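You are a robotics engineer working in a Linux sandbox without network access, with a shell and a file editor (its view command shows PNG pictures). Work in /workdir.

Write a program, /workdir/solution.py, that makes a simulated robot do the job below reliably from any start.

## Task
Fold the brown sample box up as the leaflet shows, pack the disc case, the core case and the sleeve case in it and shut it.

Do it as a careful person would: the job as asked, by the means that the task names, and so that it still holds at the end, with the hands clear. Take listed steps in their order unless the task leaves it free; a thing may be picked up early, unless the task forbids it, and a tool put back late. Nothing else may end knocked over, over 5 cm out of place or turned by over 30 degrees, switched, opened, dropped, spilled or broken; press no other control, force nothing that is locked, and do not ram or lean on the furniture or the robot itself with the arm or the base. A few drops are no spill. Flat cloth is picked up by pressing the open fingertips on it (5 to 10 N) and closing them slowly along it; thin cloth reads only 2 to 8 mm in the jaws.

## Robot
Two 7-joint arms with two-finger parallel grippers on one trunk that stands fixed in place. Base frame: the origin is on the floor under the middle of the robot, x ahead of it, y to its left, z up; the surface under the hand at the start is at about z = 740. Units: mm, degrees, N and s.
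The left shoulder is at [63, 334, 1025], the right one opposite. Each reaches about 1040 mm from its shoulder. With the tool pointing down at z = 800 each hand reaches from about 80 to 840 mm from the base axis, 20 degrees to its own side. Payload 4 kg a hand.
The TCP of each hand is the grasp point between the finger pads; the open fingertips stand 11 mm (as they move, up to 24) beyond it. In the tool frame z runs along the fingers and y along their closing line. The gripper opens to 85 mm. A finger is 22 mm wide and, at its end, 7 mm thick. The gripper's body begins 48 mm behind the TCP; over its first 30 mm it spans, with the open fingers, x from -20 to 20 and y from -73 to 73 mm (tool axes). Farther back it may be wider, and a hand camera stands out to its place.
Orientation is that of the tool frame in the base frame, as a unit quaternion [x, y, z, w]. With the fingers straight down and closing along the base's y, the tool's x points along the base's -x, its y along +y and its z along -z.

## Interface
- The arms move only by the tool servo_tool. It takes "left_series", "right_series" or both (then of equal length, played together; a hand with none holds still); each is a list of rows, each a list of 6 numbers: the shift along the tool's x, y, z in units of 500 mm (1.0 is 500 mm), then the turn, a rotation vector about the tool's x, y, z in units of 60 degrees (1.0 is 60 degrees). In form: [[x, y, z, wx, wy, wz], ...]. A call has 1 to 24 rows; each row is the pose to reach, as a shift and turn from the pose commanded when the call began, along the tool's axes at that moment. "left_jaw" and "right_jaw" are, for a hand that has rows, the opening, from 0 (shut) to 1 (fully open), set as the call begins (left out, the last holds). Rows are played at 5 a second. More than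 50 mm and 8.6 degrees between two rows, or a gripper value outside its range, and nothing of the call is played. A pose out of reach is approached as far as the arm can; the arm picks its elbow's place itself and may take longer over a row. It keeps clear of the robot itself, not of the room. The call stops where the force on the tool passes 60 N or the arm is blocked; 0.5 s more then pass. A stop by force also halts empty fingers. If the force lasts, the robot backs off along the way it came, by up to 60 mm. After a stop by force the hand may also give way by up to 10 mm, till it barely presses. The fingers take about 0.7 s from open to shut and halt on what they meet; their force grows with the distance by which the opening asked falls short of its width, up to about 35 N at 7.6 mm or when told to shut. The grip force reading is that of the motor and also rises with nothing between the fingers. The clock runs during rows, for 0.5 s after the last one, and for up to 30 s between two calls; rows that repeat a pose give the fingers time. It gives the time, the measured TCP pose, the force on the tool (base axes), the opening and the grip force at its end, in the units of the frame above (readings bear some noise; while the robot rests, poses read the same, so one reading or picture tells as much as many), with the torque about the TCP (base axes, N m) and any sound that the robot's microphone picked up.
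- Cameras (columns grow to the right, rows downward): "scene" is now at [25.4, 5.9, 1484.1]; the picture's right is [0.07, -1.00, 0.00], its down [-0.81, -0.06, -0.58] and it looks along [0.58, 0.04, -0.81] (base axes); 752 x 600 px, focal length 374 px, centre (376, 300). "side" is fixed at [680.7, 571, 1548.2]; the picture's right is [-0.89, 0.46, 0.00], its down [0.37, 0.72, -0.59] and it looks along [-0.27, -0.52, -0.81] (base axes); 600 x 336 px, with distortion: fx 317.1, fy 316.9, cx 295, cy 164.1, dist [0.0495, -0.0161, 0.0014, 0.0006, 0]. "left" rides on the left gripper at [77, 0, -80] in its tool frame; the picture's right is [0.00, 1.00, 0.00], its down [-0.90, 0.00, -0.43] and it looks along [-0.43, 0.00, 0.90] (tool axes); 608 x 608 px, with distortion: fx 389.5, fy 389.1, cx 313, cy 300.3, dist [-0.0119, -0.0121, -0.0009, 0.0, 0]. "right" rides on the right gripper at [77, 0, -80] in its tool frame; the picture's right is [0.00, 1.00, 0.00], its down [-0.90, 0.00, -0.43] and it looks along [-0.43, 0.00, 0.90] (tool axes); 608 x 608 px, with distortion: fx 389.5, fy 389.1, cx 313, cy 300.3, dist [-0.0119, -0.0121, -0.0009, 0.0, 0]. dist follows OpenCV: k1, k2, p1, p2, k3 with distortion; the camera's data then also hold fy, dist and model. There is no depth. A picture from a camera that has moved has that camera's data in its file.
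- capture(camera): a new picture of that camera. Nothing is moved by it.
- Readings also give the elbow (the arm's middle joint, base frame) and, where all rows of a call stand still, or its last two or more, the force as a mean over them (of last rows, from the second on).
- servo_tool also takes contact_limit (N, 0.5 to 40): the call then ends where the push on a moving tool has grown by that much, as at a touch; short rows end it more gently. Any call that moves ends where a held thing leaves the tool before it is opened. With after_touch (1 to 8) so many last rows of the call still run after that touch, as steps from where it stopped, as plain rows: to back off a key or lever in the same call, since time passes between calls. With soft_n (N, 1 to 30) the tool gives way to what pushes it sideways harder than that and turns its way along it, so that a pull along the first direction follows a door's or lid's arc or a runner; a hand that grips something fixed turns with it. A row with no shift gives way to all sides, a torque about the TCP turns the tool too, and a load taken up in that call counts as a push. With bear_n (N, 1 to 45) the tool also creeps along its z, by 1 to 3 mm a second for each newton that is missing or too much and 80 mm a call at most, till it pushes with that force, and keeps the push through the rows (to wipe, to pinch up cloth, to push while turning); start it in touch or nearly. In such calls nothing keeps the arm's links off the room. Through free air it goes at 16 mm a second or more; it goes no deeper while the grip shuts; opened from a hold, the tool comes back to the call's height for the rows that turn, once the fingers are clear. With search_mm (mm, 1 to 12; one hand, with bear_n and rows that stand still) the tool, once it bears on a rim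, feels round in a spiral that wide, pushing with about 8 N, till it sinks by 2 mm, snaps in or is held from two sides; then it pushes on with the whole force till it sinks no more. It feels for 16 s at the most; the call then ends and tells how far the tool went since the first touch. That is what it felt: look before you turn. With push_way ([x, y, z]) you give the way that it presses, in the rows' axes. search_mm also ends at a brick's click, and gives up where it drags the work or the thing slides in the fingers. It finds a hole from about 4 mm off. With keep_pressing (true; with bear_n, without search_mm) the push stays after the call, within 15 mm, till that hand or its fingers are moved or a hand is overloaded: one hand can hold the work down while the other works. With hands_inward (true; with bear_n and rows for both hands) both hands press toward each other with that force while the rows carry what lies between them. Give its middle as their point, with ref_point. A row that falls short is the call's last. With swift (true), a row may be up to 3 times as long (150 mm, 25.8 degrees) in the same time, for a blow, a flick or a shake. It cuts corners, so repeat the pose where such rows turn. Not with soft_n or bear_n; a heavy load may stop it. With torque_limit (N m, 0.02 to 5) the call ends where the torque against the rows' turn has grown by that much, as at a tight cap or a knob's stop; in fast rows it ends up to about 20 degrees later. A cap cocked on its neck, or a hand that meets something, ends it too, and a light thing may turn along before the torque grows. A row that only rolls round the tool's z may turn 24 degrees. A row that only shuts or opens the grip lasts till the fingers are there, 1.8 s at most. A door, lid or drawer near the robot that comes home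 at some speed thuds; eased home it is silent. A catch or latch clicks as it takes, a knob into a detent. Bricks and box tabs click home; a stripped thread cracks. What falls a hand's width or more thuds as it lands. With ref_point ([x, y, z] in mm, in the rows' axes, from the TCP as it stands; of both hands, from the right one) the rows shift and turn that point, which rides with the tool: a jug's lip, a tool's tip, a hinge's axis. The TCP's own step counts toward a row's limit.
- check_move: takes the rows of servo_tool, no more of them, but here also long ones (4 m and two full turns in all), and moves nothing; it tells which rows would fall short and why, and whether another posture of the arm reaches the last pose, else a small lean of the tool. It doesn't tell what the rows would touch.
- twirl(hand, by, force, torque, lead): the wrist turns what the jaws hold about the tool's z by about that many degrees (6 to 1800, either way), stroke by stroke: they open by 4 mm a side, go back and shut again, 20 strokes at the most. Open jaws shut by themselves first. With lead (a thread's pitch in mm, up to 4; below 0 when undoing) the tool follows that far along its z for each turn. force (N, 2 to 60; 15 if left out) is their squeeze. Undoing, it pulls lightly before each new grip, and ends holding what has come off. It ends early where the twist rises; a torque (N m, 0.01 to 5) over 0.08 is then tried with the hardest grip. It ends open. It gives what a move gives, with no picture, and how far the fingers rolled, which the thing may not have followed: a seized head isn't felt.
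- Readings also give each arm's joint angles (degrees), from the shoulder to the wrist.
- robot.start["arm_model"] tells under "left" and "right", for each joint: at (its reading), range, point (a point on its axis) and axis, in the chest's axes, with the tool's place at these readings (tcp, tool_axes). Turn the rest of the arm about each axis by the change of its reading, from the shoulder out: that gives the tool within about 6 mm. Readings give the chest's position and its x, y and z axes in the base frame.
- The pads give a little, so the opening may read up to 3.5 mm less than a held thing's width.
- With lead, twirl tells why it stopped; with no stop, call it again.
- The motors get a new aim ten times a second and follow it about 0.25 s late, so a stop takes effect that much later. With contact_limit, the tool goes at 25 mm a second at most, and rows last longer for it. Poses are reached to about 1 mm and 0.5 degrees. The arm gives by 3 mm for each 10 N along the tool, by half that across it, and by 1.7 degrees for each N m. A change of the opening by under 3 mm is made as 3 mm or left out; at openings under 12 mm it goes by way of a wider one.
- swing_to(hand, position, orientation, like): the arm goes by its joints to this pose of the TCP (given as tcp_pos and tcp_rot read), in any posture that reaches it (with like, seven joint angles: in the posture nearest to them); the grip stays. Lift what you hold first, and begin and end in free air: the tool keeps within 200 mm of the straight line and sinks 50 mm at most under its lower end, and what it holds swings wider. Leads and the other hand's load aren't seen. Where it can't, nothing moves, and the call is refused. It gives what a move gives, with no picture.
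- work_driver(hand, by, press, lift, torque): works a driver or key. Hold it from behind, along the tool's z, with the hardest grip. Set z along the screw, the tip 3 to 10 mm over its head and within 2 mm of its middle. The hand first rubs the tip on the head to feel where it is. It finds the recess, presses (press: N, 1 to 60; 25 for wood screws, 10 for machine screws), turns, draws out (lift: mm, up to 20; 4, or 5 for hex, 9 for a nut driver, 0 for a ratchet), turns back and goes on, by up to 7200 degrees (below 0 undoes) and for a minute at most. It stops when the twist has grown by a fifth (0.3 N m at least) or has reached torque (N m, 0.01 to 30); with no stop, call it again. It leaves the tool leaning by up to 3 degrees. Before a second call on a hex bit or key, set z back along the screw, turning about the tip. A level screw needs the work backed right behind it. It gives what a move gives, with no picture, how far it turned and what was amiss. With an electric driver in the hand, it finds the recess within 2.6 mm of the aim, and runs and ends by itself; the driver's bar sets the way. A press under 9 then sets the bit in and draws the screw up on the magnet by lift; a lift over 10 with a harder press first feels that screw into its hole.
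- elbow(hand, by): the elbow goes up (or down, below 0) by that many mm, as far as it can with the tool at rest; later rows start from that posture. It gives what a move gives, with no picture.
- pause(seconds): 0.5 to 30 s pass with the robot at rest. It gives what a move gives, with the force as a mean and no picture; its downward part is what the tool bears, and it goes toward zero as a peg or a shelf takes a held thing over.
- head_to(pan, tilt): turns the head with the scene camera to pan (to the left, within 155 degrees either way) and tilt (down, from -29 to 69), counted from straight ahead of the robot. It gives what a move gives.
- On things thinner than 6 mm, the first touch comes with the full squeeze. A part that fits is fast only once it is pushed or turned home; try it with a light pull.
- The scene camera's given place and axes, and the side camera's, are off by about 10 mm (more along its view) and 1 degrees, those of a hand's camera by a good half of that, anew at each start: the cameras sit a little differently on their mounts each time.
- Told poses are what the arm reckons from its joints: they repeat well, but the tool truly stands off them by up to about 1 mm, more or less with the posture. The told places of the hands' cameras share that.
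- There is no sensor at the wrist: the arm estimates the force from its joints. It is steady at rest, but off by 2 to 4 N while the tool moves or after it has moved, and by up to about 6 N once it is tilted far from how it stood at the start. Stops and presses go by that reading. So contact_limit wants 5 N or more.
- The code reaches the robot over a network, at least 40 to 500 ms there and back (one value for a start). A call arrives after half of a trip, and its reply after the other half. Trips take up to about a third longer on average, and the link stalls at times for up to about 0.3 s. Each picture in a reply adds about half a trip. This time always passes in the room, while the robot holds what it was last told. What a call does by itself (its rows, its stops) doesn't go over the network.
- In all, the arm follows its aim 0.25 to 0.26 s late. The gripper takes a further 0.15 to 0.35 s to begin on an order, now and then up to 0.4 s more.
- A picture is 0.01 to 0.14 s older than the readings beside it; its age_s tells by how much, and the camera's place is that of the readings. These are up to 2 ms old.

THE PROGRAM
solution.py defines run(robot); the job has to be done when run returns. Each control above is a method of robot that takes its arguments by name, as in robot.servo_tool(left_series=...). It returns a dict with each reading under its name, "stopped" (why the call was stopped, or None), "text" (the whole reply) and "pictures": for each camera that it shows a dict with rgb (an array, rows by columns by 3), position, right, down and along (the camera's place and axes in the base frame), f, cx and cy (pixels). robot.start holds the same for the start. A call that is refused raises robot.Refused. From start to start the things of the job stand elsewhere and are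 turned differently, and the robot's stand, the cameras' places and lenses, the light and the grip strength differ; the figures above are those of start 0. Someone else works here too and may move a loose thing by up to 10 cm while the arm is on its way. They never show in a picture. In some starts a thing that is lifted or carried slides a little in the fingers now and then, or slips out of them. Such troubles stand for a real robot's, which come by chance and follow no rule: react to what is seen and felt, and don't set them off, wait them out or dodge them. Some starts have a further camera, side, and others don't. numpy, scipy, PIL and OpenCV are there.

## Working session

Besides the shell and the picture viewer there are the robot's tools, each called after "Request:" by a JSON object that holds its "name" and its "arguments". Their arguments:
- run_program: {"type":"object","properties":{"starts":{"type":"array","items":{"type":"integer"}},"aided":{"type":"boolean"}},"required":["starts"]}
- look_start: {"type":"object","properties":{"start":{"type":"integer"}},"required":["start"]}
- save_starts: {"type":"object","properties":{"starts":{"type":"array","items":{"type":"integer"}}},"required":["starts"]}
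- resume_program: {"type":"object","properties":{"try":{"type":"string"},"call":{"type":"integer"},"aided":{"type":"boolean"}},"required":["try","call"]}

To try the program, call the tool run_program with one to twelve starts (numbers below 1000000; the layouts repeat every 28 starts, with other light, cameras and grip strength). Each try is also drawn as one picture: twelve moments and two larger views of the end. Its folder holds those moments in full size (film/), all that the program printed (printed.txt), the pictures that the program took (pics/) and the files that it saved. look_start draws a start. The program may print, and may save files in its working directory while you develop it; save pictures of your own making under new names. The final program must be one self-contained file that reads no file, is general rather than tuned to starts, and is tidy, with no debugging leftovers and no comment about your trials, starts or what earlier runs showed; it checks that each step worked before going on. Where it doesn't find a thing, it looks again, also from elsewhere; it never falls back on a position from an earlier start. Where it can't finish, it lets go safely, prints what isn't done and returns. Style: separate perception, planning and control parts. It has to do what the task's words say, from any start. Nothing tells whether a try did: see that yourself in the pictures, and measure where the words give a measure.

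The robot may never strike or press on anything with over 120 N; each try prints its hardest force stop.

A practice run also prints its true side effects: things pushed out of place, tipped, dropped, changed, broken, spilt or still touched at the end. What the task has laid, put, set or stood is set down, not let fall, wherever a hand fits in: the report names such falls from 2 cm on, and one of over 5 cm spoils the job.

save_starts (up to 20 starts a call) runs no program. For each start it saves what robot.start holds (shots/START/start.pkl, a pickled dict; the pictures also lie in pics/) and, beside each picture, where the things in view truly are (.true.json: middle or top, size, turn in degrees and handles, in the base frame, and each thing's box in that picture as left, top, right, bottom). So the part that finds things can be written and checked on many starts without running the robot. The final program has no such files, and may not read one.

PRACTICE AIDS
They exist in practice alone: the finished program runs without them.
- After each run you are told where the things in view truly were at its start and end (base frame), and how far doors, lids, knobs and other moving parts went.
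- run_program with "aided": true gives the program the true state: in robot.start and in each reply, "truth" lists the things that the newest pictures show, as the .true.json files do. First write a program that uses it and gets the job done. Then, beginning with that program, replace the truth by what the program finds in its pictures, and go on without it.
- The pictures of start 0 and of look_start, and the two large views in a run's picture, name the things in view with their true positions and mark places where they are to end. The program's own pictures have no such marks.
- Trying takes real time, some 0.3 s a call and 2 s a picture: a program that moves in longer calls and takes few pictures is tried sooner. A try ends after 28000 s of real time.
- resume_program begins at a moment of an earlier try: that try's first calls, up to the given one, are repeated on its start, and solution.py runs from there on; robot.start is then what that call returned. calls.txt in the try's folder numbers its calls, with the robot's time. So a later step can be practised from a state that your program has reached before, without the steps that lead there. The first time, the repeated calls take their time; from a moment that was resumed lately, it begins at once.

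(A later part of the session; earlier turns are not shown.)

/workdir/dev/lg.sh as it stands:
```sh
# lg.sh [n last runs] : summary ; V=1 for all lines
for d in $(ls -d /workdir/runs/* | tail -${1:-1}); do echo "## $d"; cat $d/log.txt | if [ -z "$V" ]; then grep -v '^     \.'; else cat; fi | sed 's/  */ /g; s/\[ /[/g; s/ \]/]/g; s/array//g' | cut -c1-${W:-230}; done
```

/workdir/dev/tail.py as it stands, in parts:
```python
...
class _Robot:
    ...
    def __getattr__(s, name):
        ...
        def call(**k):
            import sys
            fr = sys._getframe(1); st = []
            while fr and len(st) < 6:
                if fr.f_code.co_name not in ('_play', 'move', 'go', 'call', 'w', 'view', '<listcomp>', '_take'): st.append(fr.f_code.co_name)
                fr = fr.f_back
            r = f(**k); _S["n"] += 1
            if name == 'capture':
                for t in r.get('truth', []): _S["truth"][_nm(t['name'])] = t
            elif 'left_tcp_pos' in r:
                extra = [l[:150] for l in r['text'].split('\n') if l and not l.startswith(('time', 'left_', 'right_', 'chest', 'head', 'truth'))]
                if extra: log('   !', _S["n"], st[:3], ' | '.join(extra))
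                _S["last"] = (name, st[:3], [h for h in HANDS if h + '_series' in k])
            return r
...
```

```bash
cd /workdir; cat src/p5_job.py
```

```text
Recipe = namedtuple("Recipe", "push angle dwell")
CREASE_MOMENT = 1.2


class Folder:
    """The moves that fold card, each from the look before it to fingers clear of the box."""

    def __init__(self, hands, planner):
        self.hands, self.planner = hands, planner

    def approach(self, box, stroke, start, hold, opening=0):
        """Brings the working hand to its start and the other one over the spot it is to hold down."""
        holder = other(stroke.hand)
        self.hands.travel({stroke.hand: start, holder: backed(hold, 20)}, clear_height(box),
                          {stroke.hand: opening, holder: 0})

    def press(self, hand, M, force):
        """Presses with the fingertips at M so that this force acts on them."""
        path = [backed(M, 1)] * int(norm((self.hands.pose(hand) - M)[:3, 3]) > 10)
        self.hands.go(hand, path + [self.hands.loaded(hand, M, force)], step=7, rest=1)
        if self.hands.force(hand) @ force < 0.5 * (force @ force):
            raise Mishap("the holding hand does not bear on the box")

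    def leave(self, hand, hold):
        self.hands.go(hand, [hold, backed(hold, 20)], step=12)

    def fold_panel(self, box, holds, recipe):
        """Folds a panel well past where it is to stay, since it springs back; returns its name."""
        stroke, hold = self.planner.panel_fold(box, holds)
        (name, camera), hand, holder = stroke.detail, stroke.hand, other(stroke.hand)
        crease, panel, angle = box.crease(name), PANELS[name], box.angles[name]
        self.approach(box, stroke, finger(crease, panel.width + 6, 20, camera), hold)
        if angle < 20:
            self.press(holder, hold, 42 * Z - 0.55 * recipe.push * crease[:3, 0])
            crease = self._lift_edge(hand, crease, panel.width, max(angle, 0), recipe.push, camera)
        self.press(holder, hold, 22 * Z)
        self._sweep(hand, crease, panel, max(angle - 15, 20), recipe, camera)
        self.leave(holder, hold)
        return name

    def _lift_edge(self, hand, crease, width, angle, push, camera):
        """Pushes on the panel's edge and takes it up by friction; returns the crease's frame at the height felt."""
        hands, out = self.hands, crease[:3, 0]

        def felt():
            x, _, z = apply(inv(crease) @ hands.pose(hand), TIP * Z)
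            return np.array([x - TIP_HALF_WIDTH, z])

        beside = finger(crease, width + 5, 0, camera)
        hands.go(hand, [raised(beside, 3), hands.loaded(hand, beside, 7 * Z)], step=7, rest=1)
        if felt()[1] > 2.3:
            raise Mishap("the finger came down on something")
        crease = raised(crease, felt()[1])
        hands.go(hand, hands.loaded(hand, finger(crease, width, 0, camera), push * out + 4 * Z), step=5, rest=1)
        if felt()[0] < width - 7:
            raise Mishap("the finger did not meet the edge")
        hands.go(hand, [hands.loaded(hand, finger(crease, width * cosd(a), width * (sind(a) - sind(angle)) + 1, camera),
                                     push * (cosd(a) * out + sind(a) * Z)) for a in span(angle + 5, 55, 10)], step=4)
        if norm(felt() + [0, width * sind(angle)]) < width - 7:
            raise Mishap("the edge slipped off the finger")
        hands.go(hand, [finger(crease, width * 0.6 + 4, width * 0.8 + 2, camera),
                        finger(crease, width + 6, width * 0.8 + 6, camera)], step=9)
        return crease

    def _sweep(self, hand, crease, panel, first, recipe, camera):
        """Takes a panel that stands clear of the table round to the recipe's angle, and lets it back."""
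        hands, width = self.hands, panel.width
        length = np.ptp(np.array(panel.outline) @ toward(panel.outward + 90)[:2])

        def pushing(angle):
            normal = sind(angle) * crease[:3, 0] - cosd(angle) * Z
            force = CREASE_MOMENT * length / (width - 11) * np.clip((angle - 50) / 40, 0, 1)
            return hands.loaded(hand, folding_finger(crease, width, angle, camera), force * normal)

        hands.go(hand, [finger(crease, width + 6, 2, camera), *map(pushing, span(first, recipe.angle, 10))], step=7, rest=1)
        if recipe.dwell:
            hands.pause(recipe.dwell)
        way_back = [folding_finger(crease, width, a, camera) for a in span(recipe.angle - 10, 55, 15)]
        hands.go(hand, way_back + [finger(crease, width / 2 + 10, 58, camera)], step=12)

    def slide(self, box, goal):
        """Pinches a raised side and slides the blank over the table to the goal; returns where it is left."""
        stroke, hands = self.planner.slide(box, goal), self.hands
        hand = stroke.hand
        hands.travel({hand: backed(stroke.poses[0], 40), other(hand): ASIDE[other(hand)]}, clear_height(box),
                     {hand: stroke.opening})
        if not hands.go(hand, stroke.poses[0], guard=8):
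            raise Mishap("the fingers came down on the side")
        hands.grip(hand, 0)
        hands.go(hand, [raised(M, 1) for M in stroke.poses], step=20, rest=1)
        hands.grip(hand, stroke.opening)
        hands.go(hand, backed(stroke.poses[-1], 45))

    def fold_ears(self, box, ears):
        stroke, hold = self.planner.ear_fold(box, ears)
        hand, camera = stroke.hand, stroke.detail
        self.approach(box, stroke, ear_finger(box, ears[0], -45, camera, 65), hold)
        self.press(other(hand), hold, 25 * Z)
        for ear in ears:
            self.hands.go(hand, ear_finger(box, ear, -45, camera, 65))
            self.hands.go(hand, [ear_finger(box, ear, a, camera) for a in span(-45, 135, 15)], step=11, rest=2)
            self.hands.go(hand, [ear_finger(box, ear, a, camera) for a in span(115, 40, 20)]
                          + [ear_finger(box, ear, 40, camera, 65)], step=20)
        self.leave(other(hand), hold)

    def close_front(self, box):
        """Raises the front wall, lays the inner wall over the ears and presses its tabs into the slots."""
        stroke, hold = self.planner.front_fold(box)
        hands, angle = self.hands, box.angles["front wall"]
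        if angle > 78:
            self.approach(box, stroke, straddle(box, -7, 60), hold, STRADDLE)
            self.press("right", hold, 22 * Z)
            hands.go("left", straddle(box, -7, 16), step=8)
        else:
            self.approach(box, stroke, raised(inner_wall_pinch(box, 0), 35) if angle < 28 else rolling_over(box)[0], hold, 36)
            self.press("right", hold, 25 * Z)
            if angle < 28:
                self._raise_front(box, max(angle, 0))
            hands.go("left", rolling_over(box)[:4], STRADDLE, step=12)
            hands.go("left", rolling_over(box)[4:], step=4, rest=1)
        hands.go("left", straddle(box, -CARD / 2, 9, 0, 10), 0, step=4, rest=4)
        hands.go("left", straddle(box, -CARD / 2, 9, 0, 14), 14, step=4, rest=2)
        self.leave("right", hold)
        self._seat_tabs(box)

    def _raise_front(self, box, angle):
        hands = self.hands
        hands.go("left", inner_wall_pinch(box, angle), step=12)
        hands.grip("left", 0)
        hands.go("left", [inner_wall_pinch(box, a) for a in span(angle, 80, 10)], step=6, rest=5)
        hands.go("left", [inner_wall_pinch(box, a) for a in (65, 50)], step=10)
        hands.grip("left", 38)
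        hands.go("left", backed(hands.aim["left"], 35))

    def _seat_tabs(self, box):
        """With the left hand loosely round the double wall, the right one presses it down while the jaws close."""
        hands, top = self.hands, self.planner.wall_press(box)
        hands.travel({"right": backed(top, 110)}, clear_height(box) + 60)
        hands.go("right", [backed(top, 20), raised(top, 6)], step=30)
        self.press("right", top, 32 * Z)
        hands.go("left", straddle(box, -CARD / 2, 9, 0, 12), 11, step=4, rest=3)
        hands.go("left", straddle(box, -CARD / 2, 9, 0, 10), 0, step=4, rest=3)
        hands.go("right", [top, raised(top, 25), backed(raised(top, 25), 80)], step=15)
        hands.go("left", straddle(box, -CARD / 2, 11, 0, 9), 45, rest=4)
        hands.go("left", straddle(box, -CARD / 2, 75, 0, 9), step=20)

    def raise_back(self, box):
        """Breaks the back wall's crease by lifting the lid by a wing, then stands wall and lid up from behind."""
        stroke, hold = self.planner.back_fold(box)
        hands, angle, lid = self.hands, box.angles["back wall"], box.angles["lid"]
        if angle < 15:
            def pinch(a):
                return wing_pinch(box, *stroke.detail, a)

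            self.approach(box, stroke, backed(pinch(angle), 45), hold, stroke.opening)
            self.press("left", hold, 22 * Z)
            hands.go("right", pinch(angle), step=12)
            hands.grip("right", 0)
            hands.go("right", [pinch(a) for a in span(angle, BACK_SWING, 5)], step=10, rest=5)
            hands.go("right", [pinch(a) for a in span(BACK_SWING, 26, 5)], step=10)
            hands.grip("right", stroke.opening)
            hands.go("right", backed(pinch(26), 50))
        else:
            self.approach(box, stroke, shifted(lid_push(box, angle, lid), 30 * box.frame[:3, 1]), hold, LID_SPREAD)
            self.press("left", hold, 22 * Z)
            hands.go("right", [lid_push(box, a, lid) for a in span(angle, 90, 6)], step=10)
            hands.pause(3)
            hands.go("right", [lid_push(box, a, lid) for a in span(85, 40, 6)], step=15)
            hands.go("right", shifted(hands.aim["right"], 30 * box.frame[:3, 1]))
        self.leave("left", hold)

    def close_lid(self, box):
        """Brings the lid forward, tucks its flap in behind the front wall and presses it level."""
        hands, back, lid = self.hands, box.angles["back wall"], box.angles["lid"]
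        ahead = -box.frame[:3, 1]
        hold = box.frame @ tip_at([0, -54, 46], attitude(270, 30, 270), 0, (-TIP_HALF_WIDTH, 0))
        hands.travel({"left": raised(hold, 20), "right": shifted(lid_push(box, back, lid), -30 * ahead)},
                     clear_height(box), {"left": 0, "right": LID_SPREAD})
        self.press("left", hold, 20 * Z)
        hands.go("right", [lid_push(box, a, lid) for a in span(back, 90, 6)]
                 + [lid_push(box, 90, a) for a in span(lid, 35, 5)], step=10)
        self._gently({"right": [lid_push(box, 90, a) for a in (40, 45, 50, 55)] + [lid_clamp(box, 58)]})
        hands.go("left", [hold, raised(hold, 5), shifted(hold, 45 * ahead + 12 * Z),
                          shifted(flap_finger(box, 64, 30), 35 * ahead)], step=12)
        self._gently({"right": lid_clamp(box, 64)})
        hands.go("left", [flap_finger(box, 64, a) for a in span(30, 70, 10)], step=8)
        hands.go("left", [flap_finger(box, 64, a) for a in span(80, 112, 8)], step=4, rest=1)
        tuck = ((70, 114, 23), (76, 114, 21), (80, 110, 14))
        self._gently({"left": [flap_finger(box, *t) for t in tuck], "right": [lid_clamp(box, t[0]) for t in tuck]})
        hands.go("left", shifted(hands.aim["left"], 60 * ahead + 25 * Z), step=10)
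        self.level_lid(box, 0)

    def level_lid(self, box, extra):
        hands = self.hands
        self._gently({"right": [lid_clamp(box, a) for a in span(84, 94 + extra, 4)]})
        hands.pause(8)
        hands.go("right", shifted(hands.aim["right"], 25 * Z + 10 * box.frame[:3, 1]), step=4)

    def _gently(self, paths):
        if not self.hands.move(paths, step=4, rest=1, guard=15):
            raise Mishap("the lid caught on something")


# =============================================================================
# The job
# =============================================================================

TABLE_LEVEL = 740.0
SIDE_RECIPE = Recipe(push=20, angle=149, dwell=12)
INNER_WALL_RECIPE = Recipe(push=23, angle=141, dwell=2)
WING_RECIPE = Recipe(push=20, angle=177, dwell=2)
FLAP_RECIPE = Recipe(push=30, angle=95, dwell=0)
SIDE_HOLDS = {"right side": (-45, 0), "left side": (45, 0)}
WING_HOLDS = {"right wing": (-40, 170), "left wing": (40, 170)}
FRONT_LATCHED = {"front wall": 89, "wall top": 81, "inner wall": 99}


class Unfinished(Exception):
    """A step could not be done."""


class Job:
    """Does the steps in order, looking after each one and repeating it until it has worked."""

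    def __init__(self, robot):
        self.robot, self.hands, self.eyes = robot, Hands(robot), Eyes(robot)
        self.box = self.table = self.planner = self.folder = self.goal = None
        self.cases, self.views = {}, []

    def steps(self):
        return [("finding the blank and the cases", self.survey),
                ("raising the sides", self.raise_sides),
                ("folding the ears in", self.fold_ears),
                ("closing the front wall", self.close_front),
                ("creasing the wings and the flap", self.crease_lid),
                ("raising the back wall", self.raise_back),
                *((f"packing the {name} case", functools.partial(self.pack, name)) for name in CASES),
                ("shutting the lid", self.shut)]

    def until(self, done, action, creases=(), tries=4):
        """Repeats the action, measuring these creases after it, until done says so."""
        trouble = "it did not hold"
        for _ in range(tries):
            if done():
                return
            try:
                action()
            except Mishap as mishap:
                trouble = str(mishap)
                self.let_go()
            self.look(creases)
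        if not done():
            raise Unfinished(trouble)

    def let_go(self):
        """Opens fingers that pinch something and backs both hands off."""
        hands = self.hands
        for hand in HANDS:
            try:
                if hands.opening(hand) > hands.jaw[hand] + 1:
                    hands.grip(hand, hands.opening(hand) + 20)
                here = hands.pose(hand)
                hands.go(hand, [here, raised(backed(here, 15), 15)], step=10)
            except Mishap:
                continue

    # ----- Looking -----

    def survey(self):
        """Finds the blank, calibrates the cameras on it, and maps the table and the cases."""
        for pan, tilt in ((0, 56), (12, 62), (-12, 50)):
            self.hands.travel(ASIDE, ASIDE["left"][2, 3], dict.fromkeys(HANDS, 0))
            self.robot.head_to(pan=pan, tilt=tilt)
            self.eyes.mounts = {}
            scene = self.eyes.view("scene")
            rough = refine_box([scene], search_box([scene], Box(flat_pose(450, 0, TABLE_LEVEL, 0))), [], (4, 1.5))
            views = {hand: [] for hand in HANDS}
            for poses in calibration_poses(rough):
                self.hands.travel(poses, 0)
                for hand in HANDS:
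                    views[hand].append(self.eyes.view(hand))
            self.views = [views[hand][-1] for hand in HANDS]
            self.eyes.mounts, self.box = calibrate(views, search_box(self.views, rough))
            correction = self.box.frame @ inv(rough.frame)
            unmoved = norm(self.box.middle() - rough.middle()) < 60 and abs(yaw_of(correction)) < 5
            if unmoved and min(agreement(views[hand], self.box) for hand in HANDS) > 0.7:
                break
        else:
            raise Unfinished("the blank was not found")
        scene.pose = correction @ scene.told
        self.eyes.mounts["scene"] = inv(scene.told) @ scene.pose
        self.table = Table(scene, self.box.frame[2, 3], [self.box])
        self.note_cases([scene], 4)
        self.table = Table(scene, self.table.level, [self.box, *self.cases.values()])
        self.planner = Planner(self.hands.arms, self.table)
        self.folder = Folder(self.hands, self.planner)
        self.goal = self.planner.work_place()
        self.note_cases(self.views)
        for name in CASES:
            if name not in self.cases:
                self.search_case(name)

    def look(self, creases=()):
        """Measures the box's pose and these creases with both hand cameras, and notes the cases in view."""
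        guess = self.box
        for _ in range(3):
            self.hands.travel(watch_poses(guess), clear_height(guess), dict.fromkeys(HANDS, 0))
            self.views = [self.eyes.view(hand) for hand in HANDS]
            box = measure_box(self.views, guess, creases)
            if box is None:
                guess = search_box(self.views + [self.eyes.view("scene")], guess)
                creases = [name for name in PANELS if name in creases or guess.angles[name]]
            else:
                self.box = box
                return self.note_cases(self.views)
        raise Unfinished("the box was lost from sight")

    def level_at(self, point):
        x, y, _ = apply(inv(self.box.frame), point)
        return self.table.level + CARD * (abs(x) < 100 and abs(y) < 60)

    def sight(self, views, name):
        """The case as the best of the views shows it, and its misfit."""
        known = self.cases.get(name)
        level = self.level_at(known.middle()) if known else self.table.level
        return min((find_case(view, name, level) for view in views), key=lambda fit: fit[1])

    def note_cases(self, views, tolerance=1.5):
        for name in CASES:
            case, misfit = self.sight(views, name)
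            if misfit < tolerance:
                self.cases[name] = case

    def search_case(self, name):
        """Looks for a case with the head camera, then with the hand cameras along the table."""
        for x, y in ((None, None), (430, 170), (360, 400), (580, 380)):
            poses = ASIDE if x is None else {
                hand: pose([x, y * own_side(hand), self.table.level + 300], attitude(0)) for hand in HANDS}
            self.hands.travel(poses, clear_height(self.box), dict.fromkeys(HANDS, 0))
            case, misfit = self.sight([self.eyes.view(camera) for camera in (["scene"] if x is None else HANDS)], name)
            if misfit < 5:
                self.cases[name] = case
                return
        raise Unfinished(f"the {name} case was not found")

    # ----- Folding -----

    def angle(self, crease):
        return self.box.angles[crease]

    def expect(self, angles):
        self.box = self.box.folded(angles)

    def fold(self, holds, recipe, least, rest):
        """Folds one of the panels in holds till it stays at the least angle; rest is where it tends to."""
        def action():
            self.clear_work_zone()
            started = max(holds, key=self.angle)
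            choice = {started: holds[started]} if self.angle(started) > 8 else holds
            self.expect({self.folder.fold_panel(self.box, choice, recipe): rest})

        self.until(lambda: max(map(self.angle, holds)) >= least, action, list(holds), 5)

    def raise_sides(self):
        """Raises the side that is easier to get at, slides the blank by it to the work place, and raises the other."""
        def in_place():
            error = inv(self.goal) @ self.box.frame
            return norm(error[:2, 3]) < 10 and abs(yaw_of(error)) < 4

        def slide():
            self.clear_work_zone()
            self.folder.slide(self.box, self.goal)
            self.box = self.box.at(self.goal)

        self.fold(SIDE_HOLDS, SIDE_RECIPE, 65, 85)
        self.until(in_place, slide, list(SIDE_HOLDS))
        for name, spot in SIDE_HOLDS.items():
            self.fold({name: spot}, SIDE_RECIPE, 77, 85)

    def fold_ears(self):
        for end in ("front", "back"):
            ears = [f"right {end} ear", f"left {end} ear"]

            def open_ears():
                return [ear for ear in ears if self.angle(ear) < 60]

            def action():
                self.clear_work_zone()
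                self.folder.fold_ears(self.box, open_ears())
                self.expect(dict.fromkeys(ears, 82))

            self.until(lambda: not open_ears(), action, ears + list(SIDE_HOLDS))

    def close_front(self):
        def action():
            self.folder.close_front(self.box)
            self.expect(FRONT_LATCHED)

        self.fold({"inner wall": (0, 20)}, INNER_WALL_RECIPE, 55, 78)
        self.hands.clicks = 0
        self.until(lambda: self.hands.clicks > 0 and self.angle("front wall") > 82, action, ["front wall", "inner wall"])

    def crease_lid(self):
        for name, spot in WING_HOLDS.items():
            self.fold({name: spot}, WING_RECIPE, 88, 96)
        self.fold({"flap": (0, 125)}, FLAP_RECIPE, 35, 51)

    def raise_back(self):
        def action():
            self.folder.raise_back(self.box)
            self.expect({"back wall": 24 if self.angle("back wall") < 15 else 52})

        self.until(lambda: self.angle("back wall") > 42, action, ["back wall", "lid"], 5)

    def shut(self):
        def action():
            self.folder.close_lid(self.box)
            self.expect({"back wall": 88, "lid": 91, "flap": 89})

        self.until(lambda: self.angle("back wall") > 80 and self.angle("lid") > 84, action, ["back wall", "lid", "flap"])

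    # ----- Handling the cases -----

    def neighbours(self, name):
        """Points on what the fingers must keep clear of when they grip this case."""
        things = [self.box] + [case for n, case in self.cases.items() if n != name]
        points = np.vstack([surface_points(thing) for thing in things])
        return points[points[:, 2] > self.table.level + 8]

    def packing_grip(self, name):
        return self.planner.grips(self.cases[name], self.neighbours(name), axes=(1,), leans=(0,))[0]

    def clear_work_zone(self):
        """Moves the cases that lie in the way, or where they are hard to pick up, to free places."""
        def in_the_way(name):
            zone = self.planner.work_zone(self.box, self.goal)
            return TABLE_GRID.read(zone, self.cases[name].solids()[0]).min() < 4

        for name in CASES:
            self.until(lambda: not in_the_way(name), lambda: self.park(name))

    def park(self, name):
        def best_grip():
            return self.planner.grips(self.cases[name], self.neighbours(name))[0]

        grip = self.find_grip(name, best_grip)
        zone = self.planner.work_zone(self.box, self.goal)
        place = self.planner.parking(self.cases[name], grip, zone, [c for n, c in self.cases.items() if n != name])
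        if place is None:
            raise Unfinished(f"there is no room for the {name} case")
        self.carry(name, grip, place)

    def is_packed(self, name):
        case = self.cases[name]
        x, y, _ = apply(inv(self.box.frame), case.middle()) - [*PACKED_AT[name], 0]
        askew = wrap(2 * yaw_of(inv(self.box.frame) @ case.frame)) / 2
        return case.lies_flat() and abs(x) < 8 and abs(y) < 8 and abs(askew) < 12

    def pack(self, name):
        def action():
            if self.packing_grip(name).cost > 1.2:
                return self.park(name)
            grip = self.find_grip(name, lambda: self.packing_grip(name))
            places = [self.box.frame @ flat_pose(*PACKED_AT[name], CARD, yaw) for yaw in (0, 180)]
            held = inv(self.cases[name].frame) @ grip.pose
            self.carry(name, grip, min(places, key=lambda place: self.planner.strain(grip.hand, [place @ held])))

        self.until(lambda: self.is_packed(name), action, tries=6)

    def find_grip(self, name, best_grip):
        """Brings a hand over the case, looks at it from there, and returns the grip for where it truly lies."""
        for _ in range(5):
            grip, expected = best_grip(), self.cases[name]
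            idle = other(grip.hand)
            self.hands.travel({grip.hand: raised(grip.pose, 115), idle: ASIDE[idle]}, clear_height(self.box),
                              {grip.hand: grip.width + 16})
            case, misfit = self.sight([self.eyes.view(grip.hand)], name)
            if misfit > 3:
                self.search_case(name)
                continue
            self.cases[name] = case
            fresh = best_grip()
            if norm(case.middle() - expected.middle()) < 30 and fresh.hand == grip.hand:
                return fresh
        raise Mishap(f"the {name} case could not be made out")

    def carry(self, name, grip, place):
        """Picks the case up and sets it down at the place, or back where it was if something is in the way there."""
        hands, hand, case = self.hands, grip.hand, self.cases[name]
        hands.travel({hand: backed(grip.pose, 30)}, grip.pose[2, 3] + 70, {hand: grip.width + 16})
        if not hands.go(hand, grip.pose, guard=8):
            raise Mishap(f"the fingers came down on the {name} case")
        hands.grip(hand, grip.width - 7)
        if abs(hands.opening(hand) + 1.5 - grip.width) > 3.5:
            raise Mishap(f"the {name} case is not between the fingers")
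        held = inv(hands.pose(hand)) @ case.frame
        if not self.set_down(name, grip, held, place):
            self.set_down(name, grip, held, case.frame, anyhow=True)
            raise Mishap(f"something is in the way of the {name} case")

    def set_down(self, name, grip, held, place, anyhow=False):
        """Takes the held case over the place and lowers it till it touches; says whether it was let go there."""
        hands, hand, size = self.hands, grip.hand, self.cases[name].size
        around = self.neighbours(name)
        here = (hands.pose(hand) @ held)[:3, 3]
        lift = height_over(around, here, place[:3, 3], self.table.level) - place[2, 3]
        hover = height_over(around, place[:3, 3], place[:3, 3], self.table.level) - place[2, 3]
        goal = place @ inv(held)
        try:
            hands.travel({hand: raised(goal, hover)}, goal[2, 3] + lift, step=30, carrying=True)
            if hands.opening(hand) < grip.width - 5:
                raise Mishap(f"the {name} case slipped out")
            tool = hands.pose(hand)
            seen = held_case(self.eyes.view(hand), name, Case(tool @ held, size), tool[:3, 1])
            goal = place @ inv(seen.frame) @ tool
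            hands.go(hand, raised(goal, hover), carrying=True)
            hands.go(hand, raised(goal, -3), guard=7, carrying=True)
        finally:
            x, y = hands.pose(hand)[:2, 3]
            self.cases[name] = Case(flat_pose(x, y, place[2, 3], yaw_of(hands.pose(hand) @ held)), size)
        if hands.pose(hand)[2, 3] > goal[2, 3] + 6 and not anyhow:
            return False
        hands.grip(hand, grip.width + 5)
        hands.go(hand, raised(hands.aim[hand], max(hover, 30)), step=15)
        self.cases[name] = Case(place, size)
        return True


def run(robot):
    job = Job(robot)
    steps = job.steps()
    for done, (_, step) in enumerate(steps):
        try:
            step()
        except (Unfinished, Mishap) as trouble:
            job.let_go()
            print(f"Stopped, because {trouble}. Not done: " + "; ".join(what for what, _ in steps[done:]) + ".")
            break
    else:
        print("The box is folded, packed and shut.")
    try:
        job.hands.travel(ASIDE, ASIDE["left"][2, 3] - 100)
    except Mishap as trouble:
        print(f"The hands could not be moved aside: {trouble}")
```

```bash
cd /workdir; cat dev/lib2.py dev/f2.py; ls runs/035_start21 runs/035_start21/pics | head -80
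```

```text
import numpy as np, cv2, json, pickle
from scipy.spatial.transform import Rotation as Rot
from scipy.spatial import cKDTree
np.set_printoptions(precision=1,suppress=True,linewidth=160)
H=('left','right'); UP=np.array([0,0,1.]); TIP=23.7
LOG=open('log.txt','w'); _print=print
def print(*a): _print(*a,file=LOG,flush=True)
def unit(v):
    v=np.asarray(v,float); return v/np.linalg.norm(v)
def frame(z,x):
    z=unit(z); x=np.asarray(x,float); x=unit(x-z*(x@z)); return np.column_stack([x,np.cross(z,x),z])
def rot(axis,deg): return Rot.from_rotvec(unit(axis)*deg,degrees=True).as_matrix()
def T(p,R=np.eye(3)):
    M=np.eye(4); M[:3,:3]=R; M[:3,3]=p; return M
sh=T
inv=np.linalg.inv
def rv(R): return Rot.from_matrix(R).as_rotvec(degrees=True)
def sind(a): return np.sin(np.radians(a))
def cosd(a): return np.cos(np.radians(a))
def wrap(a): return (a+180)%360-180
def az(a): return np.array([cosd(a),sind(a),0])
def lerp(A,B,t):
    return T(A[:3,3]+(B[:3,3]-A[:3,3])*t, A[:3,:3]@Rot.from_rotvec(rv(A[:3,:3].T@B[:3,:3])*t,degrees=True).as_matrix())
def tilt_of(R):
    z=-R[:,2]; a=np.cross(UP,z); n=np.linalg.norm(a)
    return a/n*np.degrees(np.arctan2(n,z[2])) if n>1e-9 else np.zeros(3)
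def att(cam,lean=0,toward=0):
    "tool attitude: camera side at azimuth cam, wrist leaning by lean toward azimuth toward"
    return rot(np.cross(UP,az(toward)),lean)@frame(-UP,az(cam))
def tipat(p,R,off=(0,0,TIP)): return T(np.array(p,float)-R@np.array(off,float),R)
def lookpose(target,along,dist,xhint):
    along=unit(along); R=frame(along,xhint)@rot([0,1,0],25.5)
    return T(np.array(target)-along*dist-R@np.array([77,0,-80.]),R)
BASE={'left':np.array([60,330.]),'right':np.array([60,-330.])}
def bearing(h,M):
    d=(M@[0,0,-310,1])[:2]-BASE[h]; return np.degrees(np.arctan2(d[1],d[0]))
def heading(M):
    x=Rot.from_rotvec(-tilt_of(M[:3,:3]),degrees=True).apply(M[:3,0]); return np.degrees(np.arctan2(x[1],x[0]))
def jaw_tip(w):
    "how far the tips stand beyond the TCP at opening w"
    return TIP-57.15+np.sqrt(57.15**2-(w/2-6.0)**2) if w>12 else TIP
def hand_points(w):
    P=[]; t=jaw_tip(w)
    def box(x0,x1,y0,y1,z0,z1):
        g=np.stack(np.meshgrid(*[np.linspace(a,b,max(2,int(abs(b-a)/6)+1)) for a,b in ((x0,x1),(y0,y1),(z0,z1))]),-1).reshape(-1,3); P.append(g)
    def cyl(r,z0,z1):
        for z in np.arange(z0,z1+1,7): P.append(np.array([[r*cosd(a),r*sind(a),z] for a in range(0,360,10)]))
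    for s in (1,-1):
        box(-11,11,s*w/2,s*(w/2+6.5),t-37,t); box(-8,8,s*w/2,s*(w/2+13),t-40,t-6)
        a=np.array([w/2+30,t-50]); c=np.array([63+w/85*10,-62-w/85*14])
        for k in np.linspace(0,1,9):
            y,z=a+(c-a)*k; box(-14,14,s*(y-8),s*y,z-3,z+3)
            y,z=np.array([w/2+14,t-40])*(1-k)+a*k; box(-14,14,s*(y-4),s*y,z,z+1)
            y,z=np.array([w/2+6,t-44])*(1-k)+np.array([13,-78])*k; box(-20,20,s*(y-6),s*(y+6),z-3,z+3)
    box(-20,20,-43,43,-95,-60); box(-20,20,-20,20,-60,-48); cyl(38,-140,-80); cyl(46,-350,-140)
    box(-58,-38,-16,16,-112,-72); box(62,96,-17,17,-100,-66); box(40,85,-46,46,-170,-138)
    return np.vstack(P)
_HP={}
def cloud(M,w):
    k=round(w)
    if k not in _HP: _HP[k]=hand_points(k)
    return _HP[k]@M[:3,:3].T+M[:3,3]
def gap(A,wa,B,wb): return cKDTree(cloud(A,wa)).query(cloud(B,wb)[::2],distance_upper_bound=60)[0].min()
class Bot:
    def __init__(s,robot):
        s.r=robot; s.last=robot.start; s.cmd={h:s.meas(h) for h in H}; s.jaw={h:s.last[h+'_opening'] for h in H}
    def meas(s,h):
        return T(s.last[h+'_tcp_pos'],Rot.from_quat(s.last[h+'_tcp_rot']).as_matrix())
    def force(s,h): return np.array(s.last[h+'_contact_force'])
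    def play(s,rows,jaw={},**kw):
        n=len(list(rows.values())[0]); s.jaw.update(jaw)
        g=min(gap(rows.get('left',[s.cmd['left']]*n)[i],s.jaw['left'],rows.get('right',[s.cmd['right']]*n)[i],s.jaw['right']) for i in sorted({*range(0,n,4),n-1}))
        if g<10: print('!! hand gap %.0f'%g,'t',s.last['time'])
        for i in range(0,n,24):
            a={}
            for h,L in rows.items():
                I=inv(s.cmd[h]); a[h+'_series']=[list((I@M)[:3,3]/500)+list(rv((I@M)[:3,:3])/60) for M in L[i:i+24]]
                if h in jaw and i==0: a[h+'_jaw']=float(np.clip(jaw[h]/85,0,1))
            s.last=s.r.servo_tool(**a,**kw)
            for h,L in rows.items(): s.cmd[h]=L[i:i+24][-1]
            for l in s.last['text'].split('\n'):
                if not l.startswith(('time','left_','right_','chest','head','joints','left joints','right joints')): print('!!',s.last['time'],l[:200])
            for h in H:
                if s.last['stopped'] or h+' hand out of reach' in s.last['text']: s.cmd[h]=s.meas(h)
            if s.last['stopped'] and 'held thing' in s.last['stopped']:
                import re
                k=i+int(re.search(r'row (\d+)',s.last['stopped']).group(1))-1
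                return s.move(step=30,opts=kw,**{h:L[min(k,n-1):] for h,L in rows.items()})
            if s.last['stopped']:
                if 'contact_limit' not in kw: print('STOPPED',s.last['stopped'])
                break
        return s.last
    def move(s,step=40,ang=8,jaw={},hold=0,opts={},**paths):
        paths={h:([p] if isinstance(p,np.ndarray) else list(p)) for h,p in paths.items()}
        cur={h:s.cmd[h] for h in paths}; rows={h:[] for h in paths}
        for k in range(len(list(paths.values())[0])):
            n=1
            for h in paths:
                A,B=cur[h],paths[h][k]
                n=max(n,int(np.ceil(np.linalg.norm(A[:3,3]-B[:3,3])/step)),int(np.ceil(np.linalg.norm(rv(A[:3,:3].T@B[:3,:3]))/ang)))
            for h in paths:
                rows[h]+=[lerp(cur[h],paths[h][k],(i+1)/n) for i in range(n)]; cur[h]=paths[h][k]
        for h in paths: rows[h]+=[rows[h][-1]]*hold
        return s.play(rows,jaw,**opts)
    def go(s,h,P,jaw=None,**k): return s.move(**{h:P},jaw={} if jaw is None else {h:jaw},**k)
    def travel(s,h,M,z=860,jaw=None):
        "up, across while turning the wrist the way its joint allows, and down"
        A=s.cmd[h]; q7=s.last[h+'_joint angles'][6]*(-1 if h=='left' else 1)
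        a0=heading(A); r0=a0-bearing(h,A); r0=q7+wrap(r0-q7)
        r1=wrap(heading(M)-bearing(h,M)); d=r1-r0+bearing(h,M)-bearing(h,A)
        A2=A.copy(); A2[2,3]=max(z,A[2,3]) if A[2,3]<z else A[2,3]; M2=M.copy(); M2[2,3]=max(z,M[2,3])
        t0,t1=tilt_of(A[:3,:3]),tilt_of(M[:3,:3]); n=int(abs(d)/7+np.linalg.norm(t1-t0)/7)+1
        P=[A2] if A2[2,3]>A[2,3]+1 else []
        P+=[T(A2[:3,3]+(M2-A2)[:3,3]*k,Rot.from_rotvec(t0+(t1-t0)*k,degrees=True).as_matrix()@frame(-UP,az(a0+d*k))) for k in np.arange(1,n+1)/n]
        if M2[2,3]>M[2,3]+1: P.append(M)
        return s.go(h,P,jaw)
    def do(s,name,**kw):
        r=getattr(s.r,name)(**kw)
        if 'left_tcp_pos' in r: s.last=r
        return r
    def rep(s,h,tag='',B=None,q=False):
        M=s.meas(h); B=np.eye(4) if B is None else B; I=inv(B)
        e=np.linalg.norm(rv(M[:3,:3]@s.cmd[h][:3,:3].T))
        print(tag,h[0],s.last['time'],'tip',(I@M@sh([0,0,TIP]))[:3,3],'err',I[:3,:3]@(M-s.cmd[h])[:3,3],'R%.1f'%e if e>1 else '','F',I[:3,:3]@s.force(h),s.last[h+'_opening'] or '',np.round(s.last[h+'_joint angles']).astype(int) if q else '')
    def truth(s,cams=('scene',),show=True,tag=''):
        th={}
        for c in cams:
            r=s.r.capture(camera=c)
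            for t in r['truth']: th[t['name'].replace('brown sample box','').strip() or 'box']=t
        if show: print('  T',tag,' '.join('%s=%.0f'%(ABBR[k],th[k]['now']) for k in ABBR if k in th and abs(th[k]['now'])>0.7), [th['box'][k] for k in ('centre','yaw','tilt')] if 'box' in th else None)
        return th
ABBR={'right side':'RS','left side':'LS','right front ear':'RF','left front ear':'LF','right back ear':'RB','left back ear':'LB','front wall':'FW','wall top':'TOP','inner wall':'IN','back wall':'BW','lid':'LID','lid flap':'FLAP','right lid wing':'RW','left lid wing':'LW'}
def boxframe(t): return T([t['centre'][0],t['centre'][1],740],rot([0,0,1],t['yaw']))
def finger(B,o,out,u,w,lean=0,face='x-'):
    out=unit(out); z=-(sind(lean)*out+cosd(lean)*UP); n=-cosd(lean)*out+sind(lean)*UP
    x={'x-':-n,'x+':n,'y+':np.cross(n,z),'y-':np.cross(z,n)}[face]
    half=11 if face[0]=='x' else 6.3
    return B@tipat(np.array([o[0],o[1],0])+u*out+w*UP-half*n,frame(z,x))
def arcpt(a,r): return r*cosd(a)+1.5*sind(a), 1.5+r*sind(a)-1.5*cosd(a)
X=np.array([1.,0,0]); Y=np.array([0,1.,0])
def hold(b,h,B,x,y,toward,lean=18,force=42,z=3):
    R=att(toward,lean,toward)
    M=B@tipat([x,y,z+11*sind(lean)*.7],R)
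    b.travel(h,M@sh([0,0,-25]),jaw=0); b.go(h,[M@sh([0,0,-3]),M@sh([0,0,force/2.2])],step=8,hold=1); b.rep(h,'hold',B,1)
    return M
def unhold(b,h,M): b.go(h,[M@sh([0,0,-15]),sh([0,0,70])@M@sh([0,0,-15])],step=25)
def lift(b,h,B,o,out,L,N,face,top=55,step=4):
    F=lambda u,w: finger(B,o,out,u,w,0,face)
    mv=lambda P,**k: b.go(h,P,**k)
    b.travel(h,F(L+6,25),jaw=0); mv([F(L+6,4),F(L+6,-1)],step=8)
    ru,rw=L-N/1.45,L-N/2.2
    mv(F(ru,-1),step=5,hold=0); b.rep(h,' in',B,1)
    mv([F(ru*cosd(a),rw*sind(a)+1) for a in range(5,top+1,10)],step=step); b.rep(h,' up',B)
    mv([F(L*cosd(top)+4,L*sind(top)+2),F(L+6,L*sind(top)+8)],step=8)
def shove(b,h,B,o,out,L,top,face,lo=20,dwell=0):
    F=lambda u,w: finger(B,o,out,u,w,0,face)
    mv=lambda P,**k: b.go(h,P,**k)
    def P(a):
        u,w=arcpt(a,L)
        if a<90: return F(u,max(w-11,1.5))
        return F(*arcpt(a,L-11))
    mv([F(L+6,2)]+[P(a) for a in list(range(lo,top,10))+[top]],step=8,hold=1)
    if dwell: b.do('pause',seconds=dwell)
    b.rep(h,' top %d'%top,B)
    mv([P(a) for a in range(top-15,59,-15)]+[F(L*.5+8,60)],step=12)
def park(b,h,B,x=0):
    s=1 if h=='right' else -1
    b.travel(h,T([400,-s*300,900],att(-s*60)))
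def frame_now(b,tag=''): return boxframe(b.truth(tag=tag)['box'])
def sides(b):
    B=frame_now(b)
    M=hold(b,'left',B,-50,-20,180)
    lift(b,'right',B,[101.5,0],X,41,20,'x+'); shove(b,'right',B,[101.5,0],X,41,156,'x+',dwell=12)
    park(b,'right',B); unhold(b,'left',M); park(b,'left',B)
    B=frame_now(b)
    M=hold(b,'right',B,50,20,30)
    lift(b,'left',B,[-101.5,0],-X,41,20,'x-'); shove(b,'left',B,[-101.5,0],-X,41,156,'x-',dwell=12)
    park(b,'left',B); unhold(b,'right',M)
def ear(b,h,B,sx,sy,top=135):
    R=att(90*sy)
    P=lambda a,z=10,r=38: B@tipat([sx*(103-r*sind(a)),sy*(58.2+r*cosd(a)),z],R)
    b.travel(h,P(-45,60),z=830,jaw=0); b.go(h,[P(a) for a in list(range(-45,top,15))+[top]],step=12,hold=1); b.rep(h,' ear',B,1)
    b.go(h,[P(a) for a in range(top-20,40,-20)]+[P(40,70)],step=20)
def ears(b):
    B=frame_now(b)
    M=hold(b,'right',B,0,40,90,25,25)
    for sx in (1,-1): ear(b,'left',B,sx,-1)
    park(b,'left',B); unhold(b,'right',M); park(b,'right',B); B=frame_now(b)
    M=hold(b,'left',B,0,-40,270,25,25)
    for sx in (1,-1): ear(b,'right',B,sx,1)
    park(b,'right',B); unhold(b,'left',M); park(b,'left',B); b.truth()
def chain(phi,beta,s):
    d=lambda a: np.array([-cosd(a),sind(a)]); a=phi+beta
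    return np.array([0,1.5])+41.1*d(phi)+6.7*d(phi+beta/2)+s*d(a)+1.5*np.array([-sind(a),-cosd(a)])
def ease(b,h,M,force=20): b.go(h,sh([0,0,-force/2.2*.6])@M@sh([0,0,force/2.2*.4]),step=8)
def front(b):
    B=frame_now(b); h='left'
    M=hold(b,'right',B,0,48,90,28,45)
    lift(b,h,B,[0,-108],-Y,42,22,'x-',top=60); ease(b,'right',M)
    shove(b,h,B,[0,-108],-Y,42,150,'x-',dwell=2); B=frame_now(b)
    def G(phi,lean,s=18):
        a=90+lean; d=np.array([-cosd(a),sind(a)]); k=np.array([0,1.5])+47.8*np.array([-cosd(phi),sind(phi)])+s*d
        return B@tipat([0,-61.7+k[0],k[1]],att(180,lean,90))
    b.travel(h,sh([0,0,35])@G(0,0),jaw=36,z=810); b.go(h,G(0,0),step=12); b.go(h,G(0,0),jaw=0,hold=3); b.rep(h,' pinch',B)
    b.go(h,[G(a,a/4) for a in range(10,81,10)],step=6,hold=5); b.rep(h,' raised',B,1); b.truth()
    b.go(h,[G(65,15),G(50,12)],step=10); b.go(h,G(50,12),jaw=38,hold=2); b.go(h,G(50,12)@sh([0,0,-35])); b.truth()
def lock(b):
    B=frame_now(b); h='left'
    def S(p,z,lean,w):
        "inner corner of the outer finger at p,z"
        R=att(180,lean,270); n=np.array([0,cosd(lean),sind(lean)])
        return B@tipat(np.array([-35,-61.7+p,z])+n*w/2,R,(0,0,jaw_tip(w)))
    def W(phi,lean,s=35,w=25): return S(-s*cosd(phi)-1.5*sind(phi),1.5+s*sind(phi)-1.5*cosd(phi),lean,w)
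    b.go(h,[S(-80,85,30,25),S(-75,35,56,25),W(50,56),W(66,54)],step=12,jaw=25)
    b.go(h,[W(88,32),W(90,15),W(90,0,30),S(-1.5,16,0,25)],step=4,ang=5,hold=1); b.rep(h,' down3',B)
    b.go(h,S(-1.5,9,0,10),jaw=0,step=4,hold=4); b.rep(h,' shut',B); b.truth()
    b.go(h,S(-1.5,9,0,14),jaw=14,step=4,hold=2); b.rep(h,' 14',B); b.truth()
    Pr=lambda z,y=-55: B@tipat([72,y,z],att(90,20,350))
    b.go('right',[sh([0,0,30])@b.cmd['right'],Pr(70,10),Pr(58)]); print('== above',b.last['time'])
    b.go('right',[Pr(50),Pr(29,-51)],step=4,hold=1); b.rep('right',' press',B,1); b.truth()
    for d in (3,6,9,12):
        b.go(h,S(-1.5-d,9,0,14),step=1.5,hold=1); b.rep(h,' out',B); b.rep('right','   ',B); b.truth()
    b.go(h,S(-1.5,9,0,10),jaw=0,step=4,hold=3); b.rep(h,' shut',B); b.truth()
    b.go('right',Pr(75)); b.truth()
    b.go(h,S(-1.5,11,0,9),jaw=50,hold=3); b.truth()
    b.go('right',Pr(120,100)); b.go(h,S(-1.5,80,0,9)); park(b,h,B); park(b,'right',B); b.truth()
def run(robot):
    b=Bot(robot)
    for st in STAGES:
        st(b); print('==',st.__name__,b.last['time'])
runs/035_start21:
calls.txt
film
film.png
log.txt
pics
printed.txt
solution.py
state13.pkl
state27.pkl
state39.pkl
state51.pkl
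state63.pkl
state75.pkl
state87.pkl

runs/035_start21/pics:
000_left.json
000_left.png
000_right.json
000_right.png
000_scene.json
000_scene.png
000_side.json
000_side.png
005_scene.json
005_scene.png
007_left.json
007_left.png
009_right.json
009_right.png
012_left.json
012_left.png
013_right.json
013_right.png
015_left.json
015_left.png
017_right.json
017_right.png
020_left.json
020_left.png
026_left.json
026_left.png
034_left.json
034_left.png
035_right.json
035_right.png
050_left.json
050_left.png
051_right.json
051_right.png
066_left.json
066_left.png
067_right.json
067_right.png
081_left.json
081_left.png
083_right.json
083_right.png
097_left.json
097_left.png
098_right.json
098_right.png
111_left.json
111_left.png
112_right.json
112_right.png
```

View /workdir/start0/pics/000_scene.png

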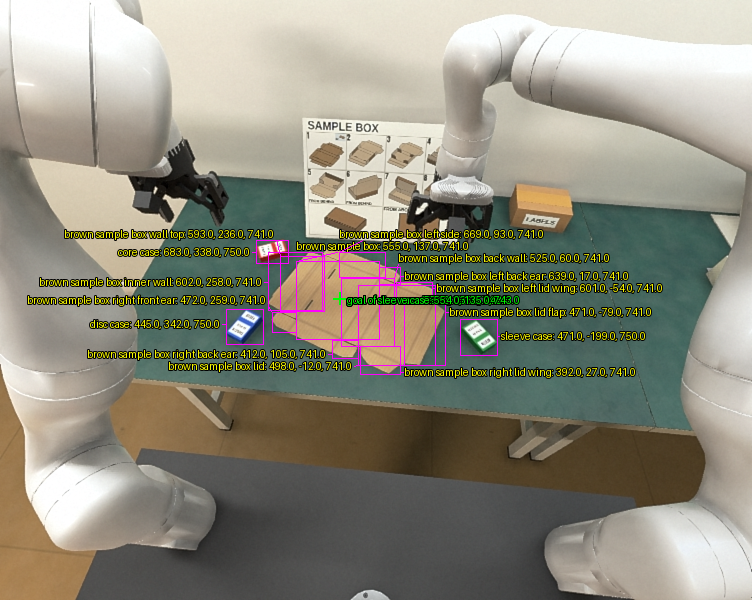

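```bash
cd /workdir; sed -i "s/('time', 'left_', 'right_', 'chest', 'head', 'truth')/('time', 'left_', 'right_', 'chest', 'head', 'truth', 'left joints', 'right joints')/" dev/tail.py; V=1 bash dev/lg.sh | grep -v 'joints allow' | sed -n '28,48p'; ls runs | head -40 | tr '\n' ' '
```

```text
 . 25 53.1 travel/look r tip [-39.6 234.7 231.3] e [-0.6 -0. -0.] F [1 0 -1] o 0.0 q [16 18 -4 95 2 67 -21]
LOOK n=27 t=53 box [443.6 46.3 738.3] 172.8 err [-1.4 -0.7] -0.2 ag0.72 d[331 331] c[476 301] s[420 -301]
 > 27 fold_panel
 plan right ('right side', 0) cost 0.15 hold cam -135 lean 28 way -135 cost 0.00+0.03
 . 28 60.9 travel/approach r tip [159.7 -1.4 20.8] e [0.2 -1.2 0.8] F [0 0 0] o 0.0 q [36 47 -39 103 41 44 77]
 . 28 60.9 travel/approach l tip [-50.7 -5.9 24.1] e [0.9 0.8 -0.3] F [-1 -3 -1] o 0.0 q [27 57 16 74 -37 73 -35]
 . 29 62.0 travel/approach r tip [159.3 -1.3 21.1] e [-0.2 -1.2 1.1] F [0 0 0] o 0.0 q [36 47 -39 103 41 44 77]
 . 29 62.0 travel/approach l tip [-50.9 -5.8 24.5] e [0.8 0.8 0.1] F [-1 -3 -1] o 0.0 q [27 57 16 74 -37 73 -35]
 . 30 64.5 press/fold_panel l tip [-45.4 -1.2 8.8] e [-14.3 1.1 27.6] F [-9 -4 44] o 0.0 q [28 57 17 77 -39 70 -33]
 . 31 66.4 _lift_edge/fold_panel r tip [158.6 0.7 1.6] e [0.2 -0.9 5.4] F [1 1 11] o 0.0 q [37 49 -37 103 43 42 76]
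 . 32 68.3 _lift_edge/fold_panel r tip [151.7 0.8 1.4] e [12. -1.6 2.1] F [16 -1 7] o 0.0 q [36 50 -37 102 42 43 77]
 . 33 70.9 _lift_edge/fold_panel r tip [128.6 5. 27.3] e [0.8 0.2 -0.] F [0 -1 0] o 0.0 q [32 48 -39 100 40 48 81]
 MISHAP 33 fold_panel the edge slipped off the finger
 . 34 73.2 let_go/until l tip [-50.3 -6.5 37.4] e [-0.2 -0.4 0.2] F [1 -2 -2] o 0.0 q [27 55 17 76 -38 73 -34]
 . 35 74.9 let_go/until r tip [128.2 4.8 57.5] e [-0.1 0.2 0.4] F [1 0 -1] o 0.0 q [31 45 -42 99 38 51 83]
 . 36 80.6 travel/look l tip [8.3 -142.7 230.6] e [-0.8 -0.4 -0.7] F [1 0 -2] o 0.0 q [34 18 20 96 -7 68 -12]
 . 36 80.6 travel/look r tip [-39.9 234.7 232.] e [-1.1 0.2 0.7] F [0 0 0] o 0.0 q [16 18 -4 95 1 67 -20]
 . 37 81.7 travel/look l tip [8.3 -142.6 230.3] e [-0.8 -0.3 -1.] F [1 0 -2] o 0.0 q [34 18 20 96 -7 68 -12]
 . 37 81.7 travel/look r tip [-39.5 234.3 231.5] e [-0.7 -0.3 0.2] F [1 0 0] o 0.0 q [16 18 -4 95 1 67 -20]
LOOK n=39 t=82 box [443.6 46.1 738.3] 172.7 err [-1.4 -0.9] -0.3 ag0.76 LS=-7 d[331 331] c[476 301] s[420 -301]
 > 39 fold_panel
003_start16 004_start16 005_start26 006_start26 007_start26 008_start26 009_start26 010_start26 011_start26 012_start26 013_start26 014_start26 015_start21 016_start21 017_start21 018_start21 019_start21 020_start21 021_start21 022_start21 023_start21 024_start21 025_start21 026_start21 027_start21 028_start21 029_start21 030_start21 031_start21 032_start21 033_start21 034_start21 035_start21 
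```

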